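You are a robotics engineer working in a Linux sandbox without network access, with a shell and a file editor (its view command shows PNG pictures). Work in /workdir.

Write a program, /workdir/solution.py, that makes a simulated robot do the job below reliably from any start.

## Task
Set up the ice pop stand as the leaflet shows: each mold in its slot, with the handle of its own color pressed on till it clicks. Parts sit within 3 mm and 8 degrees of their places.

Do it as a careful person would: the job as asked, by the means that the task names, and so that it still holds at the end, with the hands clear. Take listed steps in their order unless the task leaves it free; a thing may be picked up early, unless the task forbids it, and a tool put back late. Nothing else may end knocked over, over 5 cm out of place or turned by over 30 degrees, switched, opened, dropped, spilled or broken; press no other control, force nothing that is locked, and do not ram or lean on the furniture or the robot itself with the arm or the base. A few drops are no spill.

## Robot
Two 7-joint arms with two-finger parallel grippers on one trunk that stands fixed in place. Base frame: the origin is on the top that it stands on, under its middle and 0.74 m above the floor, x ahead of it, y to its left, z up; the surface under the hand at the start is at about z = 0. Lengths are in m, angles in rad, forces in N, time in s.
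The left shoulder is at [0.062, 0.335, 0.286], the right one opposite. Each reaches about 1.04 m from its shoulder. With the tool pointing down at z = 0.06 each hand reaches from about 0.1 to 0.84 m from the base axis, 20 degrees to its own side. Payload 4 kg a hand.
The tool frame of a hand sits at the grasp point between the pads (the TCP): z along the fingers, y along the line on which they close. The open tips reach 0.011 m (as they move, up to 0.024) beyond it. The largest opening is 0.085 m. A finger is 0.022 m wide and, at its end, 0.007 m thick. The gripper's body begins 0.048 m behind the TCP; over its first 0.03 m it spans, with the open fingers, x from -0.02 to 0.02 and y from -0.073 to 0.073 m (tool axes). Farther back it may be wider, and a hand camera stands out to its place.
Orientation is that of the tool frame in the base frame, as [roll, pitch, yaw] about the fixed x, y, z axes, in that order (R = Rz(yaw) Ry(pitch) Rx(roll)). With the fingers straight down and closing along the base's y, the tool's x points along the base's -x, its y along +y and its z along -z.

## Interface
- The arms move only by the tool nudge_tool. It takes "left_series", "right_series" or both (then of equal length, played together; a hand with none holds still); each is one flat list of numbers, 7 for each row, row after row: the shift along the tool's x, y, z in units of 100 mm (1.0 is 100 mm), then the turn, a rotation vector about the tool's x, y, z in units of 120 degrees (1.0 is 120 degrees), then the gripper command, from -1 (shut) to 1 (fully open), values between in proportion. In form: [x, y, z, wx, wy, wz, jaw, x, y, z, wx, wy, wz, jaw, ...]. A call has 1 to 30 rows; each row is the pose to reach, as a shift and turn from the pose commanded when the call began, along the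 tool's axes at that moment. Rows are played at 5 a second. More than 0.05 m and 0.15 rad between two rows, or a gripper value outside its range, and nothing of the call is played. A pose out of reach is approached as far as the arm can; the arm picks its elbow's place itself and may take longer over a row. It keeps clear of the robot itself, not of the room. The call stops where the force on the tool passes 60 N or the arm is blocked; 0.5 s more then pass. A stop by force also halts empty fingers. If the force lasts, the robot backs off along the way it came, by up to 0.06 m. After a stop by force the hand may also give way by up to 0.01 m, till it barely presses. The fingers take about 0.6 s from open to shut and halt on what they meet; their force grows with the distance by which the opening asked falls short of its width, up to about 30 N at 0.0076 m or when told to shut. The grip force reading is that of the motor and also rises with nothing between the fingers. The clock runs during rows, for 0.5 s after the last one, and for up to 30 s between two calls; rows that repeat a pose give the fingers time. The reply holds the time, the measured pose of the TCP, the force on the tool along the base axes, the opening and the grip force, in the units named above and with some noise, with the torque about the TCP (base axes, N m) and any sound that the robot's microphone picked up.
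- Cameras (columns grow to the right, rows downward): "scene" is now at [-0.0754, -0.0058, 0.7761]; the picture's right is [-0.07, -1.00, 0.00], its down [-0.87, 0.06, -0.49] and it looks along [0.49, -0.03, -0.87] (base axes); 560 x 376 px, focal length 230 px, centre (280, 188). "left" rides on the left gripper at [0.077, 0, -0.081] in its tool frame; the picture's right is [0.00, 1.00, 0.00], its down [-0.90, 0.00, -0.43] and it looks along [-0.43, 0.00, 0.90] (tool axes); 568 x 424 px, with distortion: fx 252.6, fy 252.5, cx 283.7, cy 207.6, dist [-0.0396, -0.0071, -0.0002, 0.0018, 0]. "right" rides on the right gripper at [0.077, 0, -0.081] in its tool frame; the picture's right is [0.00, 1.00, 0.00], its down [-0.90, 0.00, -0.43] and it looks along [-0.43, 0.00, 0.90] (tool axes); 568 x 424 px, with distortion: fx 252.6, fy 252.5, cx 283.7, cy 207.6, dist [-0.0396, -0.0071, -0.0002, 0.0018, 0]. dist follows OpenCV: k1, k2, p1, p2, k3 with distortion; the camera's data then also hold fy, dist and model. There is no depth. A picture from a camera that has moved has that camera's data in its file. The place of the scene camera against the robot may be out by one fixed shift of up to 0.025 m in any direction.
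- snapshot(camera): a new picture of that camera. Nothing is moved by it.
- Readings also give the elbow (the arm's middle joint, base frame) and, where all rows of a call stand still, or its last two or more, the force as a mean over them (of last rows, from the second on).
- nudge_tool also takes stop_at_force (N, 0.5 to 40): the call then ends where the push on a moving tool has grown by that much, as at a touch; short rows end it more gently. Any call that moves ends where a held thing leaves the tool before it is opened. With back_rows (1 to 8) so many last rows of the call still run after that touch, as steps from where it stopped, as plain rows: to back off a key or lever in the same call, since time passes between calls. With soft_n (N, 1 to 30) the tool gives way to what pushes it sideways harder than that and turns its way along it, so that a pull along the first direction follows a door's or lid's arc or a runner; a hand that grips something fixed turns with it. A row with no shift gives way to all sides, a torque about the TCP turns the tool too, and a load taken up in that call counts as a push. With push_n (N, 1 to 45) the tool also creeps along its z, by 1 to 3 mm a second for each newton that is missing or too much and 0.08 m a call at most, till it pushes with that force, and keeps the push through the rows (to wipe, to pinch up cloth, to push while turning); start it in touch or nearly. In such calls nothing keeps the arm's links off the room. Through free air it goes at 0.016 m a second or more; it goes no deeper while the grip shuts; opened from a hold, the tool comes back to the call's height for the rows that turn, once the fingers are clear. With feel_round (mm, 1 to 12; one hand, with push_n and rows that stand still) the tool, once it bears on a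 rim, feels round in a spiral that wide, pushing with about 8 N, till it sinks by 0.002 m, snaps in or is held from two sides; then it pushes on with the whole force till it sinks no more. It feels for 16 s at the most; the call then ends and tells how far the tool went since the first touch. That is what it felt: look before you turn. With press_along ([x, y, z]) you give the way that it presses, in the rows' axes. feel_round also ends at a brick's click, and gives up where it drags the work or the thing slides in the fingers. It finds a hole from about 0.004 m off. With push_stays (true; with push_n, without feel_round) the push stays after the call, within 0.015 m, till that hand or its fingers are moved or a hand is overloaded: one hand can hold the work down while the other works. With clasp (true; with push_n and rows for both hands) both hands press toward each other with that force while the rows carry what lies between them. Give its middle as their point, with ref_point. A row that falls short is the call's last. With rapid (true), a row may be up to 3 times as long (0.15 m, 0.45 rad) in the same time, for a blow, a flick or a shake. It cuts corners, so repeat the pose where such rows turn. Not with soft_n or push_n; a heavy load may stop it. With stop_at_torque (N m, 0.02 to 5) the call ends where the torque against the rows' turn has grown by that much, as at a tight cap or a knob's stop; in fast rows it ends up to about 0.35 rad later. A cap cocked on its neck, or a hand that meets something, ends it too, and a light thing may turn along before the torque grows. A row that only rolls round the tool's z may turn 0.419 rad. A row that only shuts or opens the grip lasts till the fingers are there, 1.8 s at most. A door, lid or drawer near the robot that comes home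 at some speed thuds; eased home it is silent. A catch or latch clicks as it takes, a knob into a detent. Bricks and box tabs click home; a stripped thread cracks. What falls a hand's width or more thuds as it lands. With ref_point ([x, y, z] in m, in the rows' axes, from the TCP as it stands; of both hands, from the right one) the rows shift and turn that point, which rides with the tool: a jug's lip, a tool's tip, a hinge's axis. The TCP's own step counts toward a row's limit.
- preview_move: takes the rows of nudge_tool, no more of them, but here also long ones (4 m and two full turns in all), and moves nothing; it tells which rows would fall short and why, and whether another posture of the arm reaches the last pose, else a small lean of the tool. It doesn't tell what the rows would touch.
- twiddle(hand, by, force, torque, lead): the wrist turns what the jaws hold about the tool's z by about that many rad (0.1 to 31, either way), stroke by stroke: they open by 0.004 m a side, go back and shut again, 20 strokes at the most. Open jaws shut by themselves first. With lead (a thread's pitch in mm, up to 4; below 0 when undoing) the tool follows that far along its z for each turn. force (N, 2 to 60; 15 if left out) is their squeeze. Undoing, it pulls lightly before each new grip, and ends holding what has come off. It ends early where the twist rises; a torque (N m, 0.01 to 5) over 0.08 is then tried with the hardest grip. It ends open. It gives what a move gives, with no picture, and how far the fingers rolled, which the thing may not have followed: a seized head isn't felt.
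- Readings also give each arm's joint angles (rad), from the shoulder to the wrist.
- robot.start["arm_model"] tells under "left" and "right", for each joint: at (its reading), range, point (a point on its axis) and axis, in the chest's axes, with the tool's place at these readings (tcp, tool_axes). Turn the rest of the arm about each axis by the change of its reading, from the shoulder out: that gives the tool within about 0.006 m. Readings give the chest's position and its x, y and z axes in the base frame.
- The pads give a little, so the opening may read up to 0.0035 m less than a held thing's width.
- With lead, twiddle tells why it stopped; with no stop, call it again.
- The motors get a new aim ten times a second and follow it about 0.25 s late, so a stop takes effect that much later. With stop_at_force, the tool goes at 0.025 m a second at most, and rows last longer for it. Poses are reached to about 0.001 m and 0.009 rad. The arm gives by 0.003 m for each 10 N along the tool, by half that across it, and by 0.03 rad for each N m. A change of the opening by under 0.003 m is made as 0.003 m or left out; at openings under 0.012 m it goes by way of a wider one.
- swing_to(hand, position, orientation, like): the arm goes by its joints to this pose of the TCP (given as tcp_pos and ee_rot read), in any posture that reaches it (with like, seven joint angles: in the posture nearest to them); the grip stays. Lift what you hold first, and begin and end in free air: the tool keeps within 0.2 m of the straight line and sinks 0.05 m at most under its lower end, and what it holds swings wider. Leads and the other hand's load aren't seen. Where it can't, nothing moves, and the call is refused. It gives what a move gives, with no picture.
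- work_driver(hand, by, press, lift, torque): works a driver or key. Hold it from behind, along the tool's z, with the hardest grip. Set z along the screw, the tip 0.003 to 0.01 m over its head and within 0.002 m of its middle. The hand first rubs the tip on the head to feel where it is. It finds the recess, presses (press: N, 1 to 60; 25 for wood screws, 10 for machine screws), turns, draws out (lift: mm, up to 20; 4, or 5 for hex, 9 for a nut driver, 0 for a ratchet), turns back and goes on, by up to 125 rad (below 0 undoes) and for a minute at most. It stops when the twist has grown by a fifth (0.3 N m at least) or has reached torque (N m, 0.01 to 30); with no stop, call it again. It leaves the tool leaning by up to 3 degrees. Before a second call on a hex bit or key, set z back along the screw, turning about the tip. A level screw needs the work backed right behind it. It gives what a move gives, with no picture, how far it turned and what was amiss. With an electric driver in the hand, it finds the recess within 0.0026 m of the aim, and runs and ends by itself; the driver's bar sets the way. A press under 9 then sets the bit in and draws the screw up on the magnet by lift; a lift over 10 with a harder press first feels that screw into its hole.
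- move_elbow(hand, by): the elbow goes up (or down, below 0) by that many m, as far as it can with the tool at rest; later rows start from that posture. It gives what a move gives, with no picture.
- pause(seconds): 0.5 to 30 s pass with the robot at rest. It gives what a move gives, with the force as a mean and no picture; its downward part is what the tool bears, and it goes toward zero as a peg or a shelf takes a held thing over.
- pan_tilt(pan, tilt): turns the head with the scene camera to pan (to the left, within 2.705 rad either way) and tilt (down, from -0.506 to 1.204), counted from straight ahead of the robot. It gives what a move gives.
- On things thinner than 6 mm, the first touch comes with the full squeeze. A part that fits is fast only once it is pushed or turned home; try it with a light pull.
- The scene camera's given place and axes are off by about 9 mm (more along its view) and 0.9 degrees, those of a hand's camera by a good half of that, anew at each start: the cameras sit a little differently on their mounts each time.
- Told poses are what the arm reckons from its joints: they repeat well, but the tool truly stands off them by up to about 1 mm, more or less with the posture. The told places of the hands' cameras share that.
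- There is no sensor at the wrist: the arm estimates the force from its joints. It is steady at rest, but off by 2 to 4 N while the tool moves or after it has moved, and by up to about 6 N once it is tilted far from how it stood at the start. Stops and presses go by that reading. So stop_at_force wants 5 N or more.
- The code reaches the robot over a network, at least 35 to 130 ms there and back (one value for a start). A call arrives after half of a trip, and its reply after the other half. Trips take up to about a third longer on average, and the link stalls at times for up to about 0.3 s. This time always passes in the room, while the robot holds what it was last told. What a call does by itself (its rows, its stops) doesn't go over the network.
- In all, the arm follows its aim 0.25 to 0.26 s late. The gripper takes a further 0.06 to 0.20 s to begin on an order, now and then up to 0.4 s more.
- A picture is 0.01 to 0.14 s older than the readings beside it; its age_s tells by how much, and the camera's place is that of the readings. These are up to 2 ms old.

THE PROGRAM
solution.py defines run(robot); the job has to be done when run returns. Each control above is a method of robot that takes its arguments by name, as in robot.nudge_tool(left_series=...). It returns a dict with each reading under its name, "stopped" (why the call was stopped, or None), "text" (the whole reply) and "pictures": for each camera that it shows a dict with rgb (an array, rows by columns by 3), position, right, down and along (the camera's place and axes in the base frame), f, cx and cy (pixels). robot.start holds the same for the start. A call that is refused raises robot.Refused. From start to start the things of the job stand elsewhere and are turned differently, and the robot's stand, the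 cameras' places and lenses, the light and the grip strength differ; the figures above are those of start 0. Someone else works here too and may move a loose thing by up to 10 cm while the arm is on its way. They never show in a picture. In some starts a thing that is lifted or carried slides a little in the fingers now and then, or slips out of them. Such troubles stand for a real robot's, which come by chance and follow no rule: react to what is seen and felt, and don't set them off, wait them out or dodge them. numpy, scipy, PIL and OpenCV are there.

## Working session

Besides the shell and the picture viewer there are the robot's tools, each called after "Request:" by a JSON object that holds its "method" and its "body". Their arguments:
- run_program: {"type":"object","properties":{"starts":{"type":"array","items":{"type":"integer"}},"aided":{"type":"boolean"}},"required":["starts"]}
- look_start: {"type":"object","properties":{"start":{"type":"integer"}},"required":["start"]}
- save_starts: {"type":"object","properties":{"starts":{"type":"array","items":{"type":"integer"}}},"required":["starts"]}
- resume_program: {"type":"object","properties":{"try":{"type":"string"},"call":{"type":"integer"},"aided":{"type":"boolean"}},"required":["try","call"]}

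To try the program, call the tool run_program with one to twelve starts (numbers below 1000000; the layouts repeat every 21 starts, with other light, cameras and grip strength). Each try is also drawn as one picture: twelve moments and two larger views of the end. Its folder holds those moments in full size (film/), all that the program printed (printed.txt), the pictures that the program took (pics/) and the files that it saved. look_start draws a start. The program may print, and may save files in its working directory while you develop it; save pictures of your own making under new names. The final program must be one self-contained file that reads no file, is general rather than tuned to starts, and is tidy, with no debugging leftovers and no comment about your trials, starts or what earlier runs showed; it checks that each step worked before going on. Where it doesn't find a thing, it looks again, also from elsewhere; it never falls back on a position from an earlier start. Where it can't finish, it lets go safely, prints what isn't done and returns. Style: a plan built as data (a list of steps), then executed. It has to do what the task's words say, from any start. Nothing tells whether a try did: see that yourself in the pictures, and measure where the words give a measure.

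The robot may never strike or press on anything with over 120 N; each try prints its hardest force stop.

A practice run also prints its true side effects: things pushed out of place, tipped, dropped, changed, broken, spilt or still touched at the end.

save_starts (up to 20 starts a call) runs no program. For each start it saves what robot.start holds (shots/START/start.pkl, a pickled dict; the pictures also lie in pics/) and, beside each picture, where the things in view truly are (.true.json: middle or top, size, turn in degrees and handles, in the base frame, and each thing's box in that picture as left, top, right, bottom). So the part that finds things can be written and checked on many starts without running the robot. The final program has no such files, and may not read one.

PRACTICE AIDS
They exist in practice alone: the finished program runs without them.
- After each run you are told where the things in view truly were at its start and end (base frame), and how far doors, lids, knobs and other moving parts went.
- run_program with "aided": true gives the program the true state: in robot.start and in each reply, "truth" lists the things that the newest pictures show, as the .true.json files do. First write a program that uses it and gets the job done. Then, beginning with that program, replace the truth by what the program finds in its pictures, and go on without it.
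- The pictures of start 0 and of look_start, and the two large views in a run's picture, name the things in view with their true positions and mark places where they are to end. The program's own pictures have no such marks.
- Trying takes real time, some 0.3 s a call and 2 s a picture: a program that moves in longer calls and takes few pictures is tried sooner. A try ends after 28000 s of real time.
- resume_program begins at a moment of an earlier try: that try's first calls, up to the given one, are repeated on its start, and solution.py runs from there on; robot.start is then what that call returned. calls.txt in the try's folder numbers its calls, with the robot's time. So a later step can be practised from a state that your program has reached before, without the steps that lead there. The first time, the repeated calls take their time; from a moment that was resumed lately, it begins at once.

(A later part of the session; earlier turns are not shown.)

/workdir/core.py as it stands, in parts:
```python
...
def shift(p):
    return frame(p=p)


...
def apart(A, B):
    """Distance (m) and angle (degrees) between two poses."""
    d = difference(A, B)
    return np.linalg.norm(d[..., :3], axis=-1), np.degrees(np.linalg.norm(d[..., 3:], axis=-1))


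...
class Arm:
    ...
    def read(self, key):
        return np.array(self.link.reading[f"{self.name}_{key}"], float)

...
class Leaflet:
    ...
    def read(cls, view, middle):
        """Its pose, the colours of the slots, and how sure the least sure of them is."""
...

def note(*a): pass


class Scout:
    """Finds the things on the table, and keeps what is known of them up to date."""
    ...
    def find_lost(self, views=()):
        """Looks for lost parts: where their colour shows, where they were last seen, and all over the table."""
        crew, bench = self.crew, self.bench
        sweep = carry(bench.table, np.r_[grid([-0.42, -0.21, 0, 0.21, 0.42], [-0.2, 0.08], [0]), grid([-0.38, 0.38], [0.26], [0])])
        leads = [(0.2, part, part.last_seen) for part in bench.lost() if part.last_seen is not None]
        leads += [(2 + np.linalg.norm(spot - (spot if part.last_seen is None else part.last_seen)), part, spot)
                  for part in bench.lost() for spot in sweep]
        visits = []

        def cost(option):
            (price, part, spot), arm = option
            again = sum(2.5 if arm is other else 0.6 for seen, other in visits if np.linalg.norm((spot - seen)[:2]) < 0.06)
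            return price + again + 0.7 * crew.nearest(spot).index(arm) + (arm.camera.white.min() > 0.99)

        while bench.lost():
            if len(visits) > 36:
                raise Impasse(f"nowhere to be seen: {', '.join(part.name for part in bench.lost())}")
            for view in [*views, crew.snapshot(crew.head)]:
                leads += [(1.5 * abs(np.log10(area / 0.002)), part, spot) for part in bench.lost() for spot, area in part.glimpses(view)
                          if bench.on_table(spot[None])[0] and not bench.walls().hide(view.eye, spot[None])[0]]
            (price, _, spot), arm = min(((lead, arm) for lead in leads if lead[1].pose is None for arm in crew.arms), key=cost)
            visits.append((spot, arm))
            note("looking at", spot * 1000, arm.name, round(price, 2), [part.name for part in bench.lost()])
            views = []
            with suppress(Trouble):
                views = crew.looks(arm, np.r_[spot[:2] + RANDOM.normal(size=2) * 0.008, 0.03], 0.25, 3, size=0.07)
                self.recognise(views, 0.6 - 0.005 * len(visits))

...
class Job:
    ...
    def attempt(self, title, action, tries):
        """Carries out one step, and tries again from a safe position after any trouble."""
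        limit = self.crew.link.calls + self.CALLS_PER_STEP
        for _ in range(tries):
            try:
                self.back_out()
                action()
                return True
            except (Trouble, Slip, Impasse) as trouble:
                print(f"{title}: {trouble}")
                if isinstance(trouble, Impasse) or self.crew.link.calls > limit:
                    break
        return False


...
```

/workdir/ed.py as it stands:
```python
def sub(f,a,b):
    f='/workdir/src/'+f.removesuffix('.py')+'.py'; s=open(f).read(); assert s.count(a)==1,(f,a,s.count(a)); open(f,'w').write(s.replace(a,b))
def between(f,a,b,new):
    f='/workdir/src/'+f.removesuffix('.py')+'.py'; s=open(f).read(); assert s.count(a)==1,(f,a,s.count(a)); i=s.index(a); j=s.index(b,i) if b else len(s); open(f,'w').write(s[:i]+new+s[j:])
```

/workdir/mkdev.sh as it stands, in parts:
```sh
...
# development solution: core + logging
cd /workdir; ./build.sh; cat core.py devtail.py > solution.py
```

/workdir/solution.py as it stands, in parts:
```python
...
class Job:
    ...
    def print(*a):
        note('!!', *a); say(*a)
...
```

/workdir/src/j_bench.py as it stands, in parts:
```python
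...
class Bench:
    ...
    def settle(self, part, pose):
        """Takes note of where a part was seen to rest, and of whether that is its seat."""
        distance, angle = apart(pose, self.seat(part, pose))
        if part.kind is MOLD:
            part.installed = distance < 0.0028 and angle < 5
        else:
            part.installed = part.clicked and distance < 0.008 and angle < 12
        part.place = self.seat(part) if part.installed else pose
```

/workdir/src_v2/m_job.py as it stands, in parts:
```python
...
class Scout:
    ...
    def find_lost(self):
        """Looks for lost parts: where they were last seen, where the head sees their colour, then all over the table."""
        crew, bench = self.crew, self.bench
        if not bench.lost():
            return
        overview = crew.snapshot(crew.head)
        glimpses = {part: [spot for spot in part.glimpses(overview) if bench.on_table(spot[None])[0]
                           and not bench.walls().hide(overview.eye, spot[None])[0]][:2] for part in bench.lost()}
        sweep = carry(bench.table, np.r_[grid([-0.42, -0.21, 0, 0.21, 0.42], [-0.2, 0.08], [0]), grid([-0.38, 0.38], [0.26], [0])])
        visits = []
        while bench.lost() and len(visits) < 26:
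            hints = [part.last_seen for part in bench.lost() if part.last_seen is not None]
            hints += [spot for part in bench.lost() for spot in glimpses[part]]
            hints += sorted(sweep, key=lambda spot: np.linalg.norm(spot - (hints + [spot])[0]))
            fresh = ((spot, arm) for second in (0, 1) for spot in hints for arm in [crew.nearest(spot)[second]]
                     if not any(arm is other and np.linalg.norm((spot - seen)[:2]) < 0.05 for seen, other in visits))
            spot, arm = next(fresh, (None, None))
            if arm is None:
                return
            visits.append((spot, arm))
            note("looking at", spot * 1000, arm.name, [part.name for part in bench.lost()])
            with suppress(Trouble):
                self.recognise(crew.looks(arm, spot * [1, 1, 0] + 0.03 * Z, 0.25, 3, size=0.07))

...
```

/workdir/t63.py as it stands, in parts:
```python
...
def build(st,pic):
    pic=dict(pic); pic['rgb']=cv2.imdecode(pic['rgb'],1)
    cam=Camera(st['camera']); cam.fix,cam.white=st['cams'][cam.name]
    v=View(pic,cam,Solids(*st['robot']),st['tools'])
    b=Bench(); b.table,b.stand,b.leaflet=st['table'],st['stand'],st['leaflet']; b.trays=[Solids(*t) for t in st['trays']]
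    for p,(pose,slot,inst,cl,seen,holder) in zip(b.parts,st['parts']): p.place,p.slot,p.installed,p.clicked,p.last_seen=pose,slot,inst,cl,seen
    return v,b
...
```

```bash
cd /workdir && python - <<'E'
from ed import *
sub('j_bench.py','''        """Takes note of where a part was seen to rest, and of whether that is its seat."""
        distance, angle = apart(pose, self.seat(part, pose))
''','''        """Takes note of where a part was seen to rest, and of whether that is its seat; it cannot be lower than that."""
        seat = self.seat(part, pose)
        distance, angle = apart(shift(max((seat - pose)[2, 3], 0) * Z) @ pose, seat)
''')
sub('j_bench.py','distance < 0.008 and angle < 12','distance < 0.006 and angle < 8')
E
./build.sh; for f in runs/017_start*/notes.txt; do grep -B1 -A1 "may have slid" $f | grep -v "^--" | sed "s/^/$(echo $f | cut -c15-16) /" | cut -c1-150 | grep -v "!!"; done
```

```text
14 [143 24]   hold blue mold [ 0.6  0.4 -0.3  0.  -0.1  0. ] [61] [78] [85] 5.6 25.5
14 [149 25]   measured blue mold [-0.9  0.5 -0.1 -0.6  0.3 -0.9] 0.72 [85  0 57] 25.5
14 [177 27]   hold green mold [ 0.1 -0.3 -0.1 -0.   0.  -0.1] [46] [73] [82] 5.9 25.2
14 [185 28]   measured green mold [ 0.1 -0.4 -4.5  0.6 -0.6 -0.5] 0.88 [83 74 54] 25.2
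16 [93 18]   hold orange mold [ 0.4  0.1 -0.2 -0.3 -0.1  0.2] [70] [92] [101] 4.4 25.7
16 [99 18]   measured orange mold [-0.1  0.  -0.   0.1  0.4 -0.2] 0.76 [101  52  67] 25.7
16 [101 18]   hold orange mold [ 0.4  0.7 -0.3 -0.1 -0.1  0.3] [63] [89] [100] 4.1 25.7
16 [107 20]   measured orange mold [-1.2 -0.3  0.9 -0.   0.1 -0.4] 0.69 [99 67 54] 25.7
16 [294 37]   hold red handle [ 0.1  0.7  0.1  0.1 -0.1  0.6] [29] [39] [40] 2.7 12.1
16 [299 37]   measured red handle [-0.9  0.2 -0.1  0.5 -1.7 -0.1] 0.93 [ 50 111 103] 12.1
16 [416 60]   hold green handle [ 0.5  0.5 -0.7  0.   0.1  0. ] [41] [64] [61] 2.3 9.9
16 [423 61]   measured green handle [ 1.3 -0.3  0.5  0.2  0.3  0.4] 0.81 [64 99 53] 9.9
22 [199 31]   hold red mold [-0.4 -0.5 -0.2  0.8  0.  -0.1] [49] [76] [82] 7.1 25.2
22 [207 32]   measured red mold [ 1.   0.2 -7.   0.2  0.2 -1.3] 0.83 [83 87 56] 25.2
22 [236 34]   hold purple mold [ 0.1 -0.5 -0.9 -0.   0.1 -0.2] [60] [71] [81] 2.1 25.6
22 [243 35]   measured purple mold [-1.7 -0.3  2.1 -0.2  1.2  0.6] 0.74 [84 95 57] 25.6
22 [249 35]   hold purple mold [ 0.6  0.1 -0.6  0.2  0.  -0.1] [51] [73] [83] 3.2 25.6
22 [256 36]   measured purple mold [-0.5 -0.3  0.1  0.3 -0.9 -0.5] 0.78 [83 74 50] 25.6
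22 [302 39]   hold green mold [-0.1 -0.1 -0.7  0.3 -0.2 -0.2] [72] [88] [98] 3.8 25.6
22 [308 40]   measured green mold [ 1.   1.9  0.6 -2.3  0.5 -2.6] 0.75 [102  75  91] 25.6
23 [167 31]   hold blue mold [ 0.4 -0.1 -0.3  0.1 -0.1 -0.1] [73] [95] [105] 3.3 25.5
23 [174 32]   measured blue mold [-0.  -0.1 -0.1  0.4 -0.5  0.5] 0.8 [105  95  69] 25.5
23 [197 33]   hold green mold [ 0.4 -0.1 -0.1 -0.1  0.1 -0. ] [59] [83] [90] 6.3 25.2
23 [206 35]   measured green mold [ 0.5  0.8 -4.1 -0.7  1.2 -2.4] 0.68 [93 89 81] 25.2
23 [235 43]   hold yellow handle [-0.1  0.4 -0.  -0.  -0.   0. ] [13] [18] [22] 3.0 11.9
23 [242 44]   measured yellow handle [-3.9  1.   6.1  0.1  3.6 -0.6] 0.87 [ 29  93 103] 11.9
23 [289 50]   hold orange handle [ 0.8  0.1  0.2  0.1 -0.1  0.4] [37] [92] [196] 5.5 12.5
23 [295 52]   measured orange handle [ 1.1  0.3  4.3 10.  -8.5 -0.2] 0.49 [211  50  21] 12.5
23 [418 64]   hold blue handle [ 0.5  0.1  1.  -0.1 -0.1  0.1] [42] [57] [58] 2.5 9.9
23 [425 65]   measured blue handle [-1.2 -0.3  3.3  0.7  1.3  1.1] 0.85 [56 88 71] 9.9
25 [79 17]   hold orange mold [-1.2 -0.1 -0.3  0.1  0.1 -0.1] [53] [79] [82] 2.2 25.7
25 [86 18]   measured orange mold [ 0.1 -0.4 -2.4  0.2  0.3  1.3] 0.78 [82 81 68] 25.7
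25 [114 20]   hold red mold [-0.4 -0.1 -0.2 -0.   0.  -0. ] [48] [77] [81] 5.7 25.1
25 [122 20]   measured red mold [ 1.  -0.6 -2.9  0.1  0.5  2.1] 0.88 [65 97 54] 25.1
25 [125 21]   hold red mold [-0.   0.  -0.2  0.1 -0.   0. ] [52] [67] [65] 2.1 25.1
25 [132 21]   measured red mold [-0.5 -0.1 -0.6 -0.1 -0.7  0.1] 0.83 [68 99 56] 25.1
25 [463 57]   hold blue handle [ 0.2  0.1  0.3 -0.  -0.  -0. ] [16] [42] [41] 5.2 9.9
25 [472 58]   measured blue handle [ 0.6  0.4  6.5 -0.6  0.7 -0.5] 0.72 [59 75 66] 9.9
27 [122 21]   hold purple mold [-0.1 -0.2 -0.2 -0.2  0.  -0.1] [47] [77] [80] 5.5 25.2
27 [130 21]   measured purple mold [ 1.6 -0.1 -6.   0.  -0.   0.5] 0.9 [84 78 57] 25.2
27 [201 28]   hold blue mold [ 0.1 -0.9 -0.2 -0.  -0.1 -0.3] [35] [83] [82] 5.4 25.2
27 [208 29]   measured blue mold [ 2.7 -1.4 -6.1  0.2 -1.   0.5] 0.84 [84 79 57] 25.2
27 [367 52]   hold red handle [ 0.  -0.   0.2  0.  -0.  -0. ] [18] [36] [35] 6.7 23.5
27 [376 53]   measured red handle [-3.7  2.5  4.7 -2.9 -0.9 -3.5] 0.88 [36 22 78] 23.5
27 [427 58]   hold purple handle [ 0.4  0.4 -0.4  0.1  0.   0.3] [34] [52] [51] 3.1 9.9
27 [435 59]   measured purple handle [ 2.5 -0.2 -1.   0.4  0.3  0.8] 0.88 [53 88 65] 9.9
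27 [488 65]   hold blue handle [-0.9  0.5 -0.7  0.2  0.1 -0.1] [45] [53] [53] 2.0 9.9
27 [496 66]   measured blue handle [-0.2  0.4 -1.4  1.3  0.7 -0.1] 0.92 [48 71 27] 9.9
30 [127 19]   hold purple mold [-0.1 -0.1 -0.1 -0.4 -0.  -0.1] [44] [81] [82] 7.8 25.2
30 [135 20]   measured purple mold [ 1.6  0.6 -7.7 -0.5 -1.4  0.4] 0.71 [84 97 56] 25.2
30 [184 24]   hold green mold [-0.1  0.4 -0.8  0.2  0.   0.2] [56] [77] [80] 2.5 25.5
30 [190 24]   measured green mold [-0.3 -1.1 -0.9  0.3  0.   2.7] 0.74 [86 96 55] 25.5
33 [147 23]   hold blue mold [ 0.1 -0.1 -0.5  0.3 -0.1 -0.1] [66] [91] [102] 4.8 25.6
33 [153 24]   measured blue mold [ 1.4  0.8 -1.1 -0.7 -0.4 -0.6] 0.81 [109  90  78] 25.6
33 [301 47]   hold red handle [ 0.7  0.6 -0.1  0.  -0.   0.1] [45] [52] [52] 2.8 10.1
33 [308 48]   measured red handle [ 0.5 -0.1 -0.7 -0.1 -0.2 -0. ] 0.8 [51 96 42] 10.1
33 [462 65]   hold purple handle [ 0.7 -1.  -0.2 -0.2 -0.  -0.4] [35] [49] [55] 3.0 10.1
33 [469 65]   measured purple handle [ 1.1 -0.5 -1.3  0.8  0.7  0.8] 0.77 [53 83 63] 10.1sed: -e expression #1, char 8: unknown option to 's'
```

```bash
cd /workdir && for r in 16 22; do echo == $r; grep -B8 -A9 "does not go in" runs/017_start$r/notes.txt | cut -c1-150; done; echo == 0; grep -B4 -A3 "no longer" runs/017_start0/notes.txt | cut -c1-150
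```

```text
== 16
[72 16]   down None [-0.9 -0.   0.1  0.  -0.2  0.2]
[73 16]   shut 25.7 26.0 18.1 [ 0.3 -1.4  1.2]
[76 16]   hold orange mold [-0.   0.6 -0.4  0.4  0.1 -0.1] [85] [81] [100] 1.4 25.7
[79 17]   hold orange mold [-0.5 -0.4 -0.7  0.1  0.  -0.2] [87] [90] [104] 1.7 25.7
[79 17]   stand [ 0.1 -0.1  0.  -0.   0.   0.1] 0.94 [168]
[82 17]   hold orange mold [-0.6 -0.8 -1.   0.  -0.  -0.3] [88] [92] [105] 1.2 25.7
[82 17]   stand [-0.6 -0.1  0.  -0.   0.  -0. ] 0.92 [172]
[84 17]   seat stopped in row 4 ( [-1.  -0.9 39.8  0.1  0.1 -0.1] [1.8 1.7 0.2]
[84 17] !! put the back row's molds in: the orange mold does not go in
[91 17]   measured orange mold [-2.1  0.7  1.7 -0.2  0.8 -0.4] 0.74 [101  66  52] 25.7
[93 18]   hold orange mold [ 0.4  0.1 -0.2 -0.3 -0.1  0.2] [70] [92] [101] 4.4 25.7
[93 18] !! put the back row's molds in: the orange mold may have slid in the fingers
[99 18]   measured orange mold [-0.1  0.  -0.   0.1  0.4 -0.2] 0.76 [101  52  67] 25.7
[101 18]   hold orange mold [ 0.4  0.7 -0.3 -0.1 -0.1  0.3] [63] [89] [100] 4.1 25.7
[101 18] !! put the back row's molds in: the orange mold may have slid in the fingers
[107 20]   measured orange mold [-1.2 -0.3  0.9 -0.   0.1 -0.4] 0.69 [99 67 54] 25.7
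[110 20]   hold orange mold [ 0.1  0.1  0.1 -0.2 -0.   0.1] [63] [89] [100] 5.3 25.7
[110 20]   stand [ 0.6  0.3  0.  -0.   0.   0. ] 0.94 [175]
== 22
[112 23]   down None [ 1.2 -0.1 -0.1 -0.  -0.  -0.1]
[113 23]   shut 25.6 26.0 17.2 [-1.  -2.8 -2.5]
[117 23]   measured orange mold [-2.3 -0.3 -2.1  0.5  0.7 -0.3] 0.7 [113  82] 25.6
[122 23]   hold orange mold [-0.1  0.4  0.3 -0.1 -0.2  0.1] [68] [73] [82] 0.6 25.6
[122 23]   stand [ 0.2 -1.4  0.   0.   0.   0.6] 0.96 [252]
[125 24]   hold orange mold [ 0.3  0.1  0.1 -0.2 -0.   0.1] [67] [72] [82] 0.2 25.6
[125 24]   stand [-0.7  0.2  0.   0.  -0.   0. ] 0.95 [210]
[127 24]   seat stopped in row 4 ( [-0.5  0.6 39.9 -0.4  0.2 -0. ] [-3.2 -0.1 -0.3]
[127 24] !! put the back row's molds in: the orange mold does not go in
[135 25]   measured orange mold [-2.7  0.5 -0.  -0.5 -5.6 -0.4] 0.82 [78 83 52] 25.6
[139 25]   hold orange mold [-0.4 -0.5  0.3  0.2 -0.1 -0.2] [77] [78] [78] 0.5 25.6
[139 25]   stand [ 0.1 -1.  -0.  -0.  -0.  -0. ] 0.96 [238]
[142 25]   hold orange mold [-0.4 -0.1 -0.5 -0.2  0.   0. ] [73] [74] [78] 0.2 25.6
[142 25]   stand [-0.   0.7  0.   0.   0.   0. ] 0.95 [201]
[144 25]   seat stopped in row 12  [ 0.4  0.7  1.7 -0.1 -0.2 -0. ] [-0.4 -1.6  2.8]
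[147 25]   seated orange mold [ 0.1 -0.2  0.2  0.6 -0.1 -0.5] 0.81 [57]
[147 25] pick red mold left 0.4 width 26 36 at [ 0.  -0.  42.6] tool z [ 0.  0. -1.] [371.4 460.5  45. ]
[150 26]   target red mold [-0.1 -0.2  0.1 -0.   0.   2.4] 0.86 [77]
== 0
[126 19]   seat stopped in row 11  [-0.1 -0.4  0.8 -0.  -0.  -0.2] [-0.5  0.1  0.7]
[129 19]   seated purple mold [ 0.1 -0.4  0.1  0.7  0.4 -0.3] 0.81 [60]
[129 19] pick blue mold left 2.2 width 26 36 at [-2.   0.  42.4] tool z [-0.1 -0.2 -1. ] [253.6 401.1  40.9]
[133 20]   target blue mold [1.1 1.5 0.1 0.  0.  1.5] 0.48 [102]
[133 20] !! put the front row's molds in: no longer in place: blue mold
[135 20] looking at [253.6 401.1   0. ] left 0.2 ['blue mold']
[141 21] search blue mold [254.1 400.7  41.7] [-0.  0.  1.] 0.85 [70 79 82]
[141 21] pick blue mold left 3.0 width 26 36 at [-2.   0.  42.4] tool z [-0.1 -0.2 -1. ] [254.1 400.7  41.7]
[144 21]   target blue mold [ 0.6  1.9 -0.7  0.6  0.1  1.3] 0.5 [102]
[144 21] !! put the front row's molds in: no longer in place: blue mold
[146 21] looking at [254.1 400.7   0. ] left 0.2 ['blue mold']
[152 23] search blue mold [253.9 400.8  41.5] [-0.  0.  1.] 0.75 [62 70 60]
[152 23] pick blue mold left 4.7 width 26 36 at [-2.   0.  42.4] tool z [-0.1 -0.2 -1. ] [253.9 400.8  41.5]
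```

```bash
cd /workdir && cat build.sh mkdev.sh; cat src/h_colour.py; cat > mkfinal.sh <<'E'
#!/bin/bash
cd /workdir && ./build.sh && python - <<'P'
import re
s=open('core.py').read()
s=s.replace('def note(*a): pass\n\n\n','')
s=re.sub(r'(?m)^ *note\(.*\n','',s)
assert 'note(' not in s
open('solution.py','w').write(s.rstrip()+'\n')
P
python -m py_compile solution.py && wc solution.py
E
chmod +x mkfinal.sh; python -m pyflakes --version; python -m flake8 --version; python -m pycodestyle --version
```

```text
#!/bin/sh
cd /workdir
python3 - <<'PY'
import glob
parts=[open(f).read().strip('\n') for f in sorted(glob.glob('src/*.py'))]
open('core.py','w').write('\n\n\n'.join(parts)+'\n')
PY
#!/bin/sh
# development solution: core + logging
cd /workdir; ./build.sh; cat core.py devtail.py > solution.py
# ---------------------------------------------------------------- colours

COLOURS = ("red", "orange", "yellow", "green", "blue", "purple")


def against_wood(rgb, wood, ceiling):
    """How much more saturated, redder and brighter each pixel is than the lit `wood` pixels round it.

    These are logarithms of ratios, taken after undoing the camera's tone curve, which levels off at `ceiling`.
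    """
    def traits(colours):
        r, g, b = np.moveaxis(colours.clip(0.001, 1) ** 1.4 / (ceiling - colours.clip(0, 1)), -1, 0)
        return np.log([r / (b + 0.0013), np.maximum(r - b, 1e-4) / np.maximum(g - b, 1e-4), r])

    weight = wood[..., None] * rgb[..., :1] ** 4
    sums = cv2.resize(np.dstack([rgb * weight, weight]), None, fx=1 / 8, fy=1 / 8, interpolation=cv2.INTER_AREA)
    sums = cv2.GaussianBlur(sums, (0, 0), 7) + 0.05 * sums.mean((0, 1)) + np.float32([7e-6, 5e-6, 3e-6, 1e-5])
    return traits(rgb) - traits(cv2.resize(sums[..., :3] / sums[..., 3:], rgb.shape[1::-1]))


def paints(rgb, white):
    """For each colour, how much every pixel looks like it: 0 to 1, with 0.5 at the border of the class."""
    glare = float(np.interp(((rgb[..., 0] > 0.98) & (rgb[..., 2] < 0.7)).mean(), [0.03, 0.15], [0, 1]))
    rgb = cv2.GaussianBlur(rgb, (0, 0), 0.7)
    clipped = np.clip((rgb.max(2) - 0.92) / 0.06, 0, 1)
    rgb = rgb * (white.max() / white).astype(np.float32)
    hue, tint, light = np.moveaxis(cv2.cvtColor(rgb, cv2.COLOR_RGB2HSV), -1, 0)
    tint = tint * light / (light + 0.02)

    def band(low, high, soft):
        return ((high - low) / 2 - np.abs((hue - (low + high) / 2 + 180) % 360 - 180)) / soft

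    # The table's wood lies between the orange and the yellow parts, so these are judged against it.
    deeper, redder, brighter = against_wood(rgb, (band(22, 42, 1) > 0) & (tint > 0.4) & (tint < 0.64), 1.11 + 0.9 * glare)
    yellower = (1.3 * tint - redder - 1.22 - 0.3 * glare * clipped) / 0.4
    unlike_wood = np.max([(deeper - 0.13 * brighter - 0.65) / 0.7, (redder - 0.09 * brighter - 0.3) / 0.4, (brighter - 0.73) / 0.8], 0)
    margins = {"red": (band(-18, 11, 10), (tint - 0.4 + 0.1 * clipped) / 0.3),
               "orange": (band(np.where(tint > 0.75, 11, 15.5), 40 + 12 * glare * clipped, 6), (tint - 0.36) / 0.2, unlike_wood, -yellower),
               "yellow": (band(30, 70, 10), (tint - 0.38 + 0.13 * (1 - glare) * clipped) / 0.25, yellower),
               "green": (band(75, 150, 30), (tint - 0.25 + 0.08 * clipped) / 0.3),
               "blue": (band(190 - 25 * clipped, 245, 25), (tint - 0.25 + 0.12 * clipped) / 0.3),
               "purple": (band(250, 335, 30), (tint - 0.22 + 0.08 * clipped) / 0.3)}
    return {name: np.clip(0.5 + np.min(tests, 0), 0, 1).astype(np.float32) for name, tests in margins.items()}
python3.13: No module named pyflakes
python3.13: No module named flake8
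python3.13: No module named pycodestyle
```

```bash
cd /workdir && python - <<'E'
from ed import *
sub('m_job.py','''            (price, _, spot), arm = min(''','''            (_, _, spot), arm = min(''')
sub('m_job.py','arm.name, round(price, 2), [part','arm.name, [part')
sub('m_job.py','''            except (Trouble, Slip, Impasse) as trouble:
''','''            except Exception as trouble:
''')
E
./mkfinal.sh && cp -r src src_v6 && cp core.py core_v6.py && awk 'length>150' solution.py | wc -l && grep -n "note\|U\b" solution.py | head; python - <<'E'
import ast,sys
src=open('/workdir/solution.py').read(); t=ast.parse(src)
# names that are defined but never used
defs=[n.name for n in ast.walk(t) if isinstance(n,(ast.FunctionDef,ast.ClassDef))]
used={n.id for n in ast.walk(t) if isinstance(n,ast.Name) and isinstance(n.ctx,ast.Load)}|{n.attr for n in ast.walk(t) if isinstance(n,ast.Attribute) and isinstance(n.ctx,ast.Load)}
print([d for d in defs if d not in used and not d.startswith('__')])
st={n.id for n in ast.walk(t) if isinstance(n,ast.Name) and isinstance(n.ctx,ast.Store)}|{n.attr for n in ast.walk(t) if isinstance(n,ast.Attribute) and isinstance(n.ctx,ast.Store)}
print([s for s in st if s not in used])
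for f in ast.walk(t):
    if isinstance(f,ast.FunctionDef):
        s={n.id for n in ast.walk(f) if isinstance(n,ast.Name) and isinstance(n.ctx,ast.Store)}|{a.arg for a in f.args.args}
        l={n.id for n in ast.walk(f) if isinstance(n,ast.Name) and isinstance(n.ctx,ast.Load)}
        if s-l-{'_','self','cls'}: print(f.name,s-l-{'_','self','cls'})
E
```

```text
 1921 12211 99538 solution.py
0
1196:        """Takes note of where a part was seen to rest, and of whether that is its seat; it cannot be lower than that."""
[]
['_']
cost {'part'}
```

```bash
cd /workdir && python - <<'E'
from ed import *
sub('m_job.py','(price, part, spot), arm = option','(price, _, spot), arm = option')
E
./mkfinal.sh && rm -rf src_v6 && cp -r src src_v6 && cp core.py core_v6.py && cp solution.py final_v6.py
```

```text
 1921 12211 99535 solution.py
```

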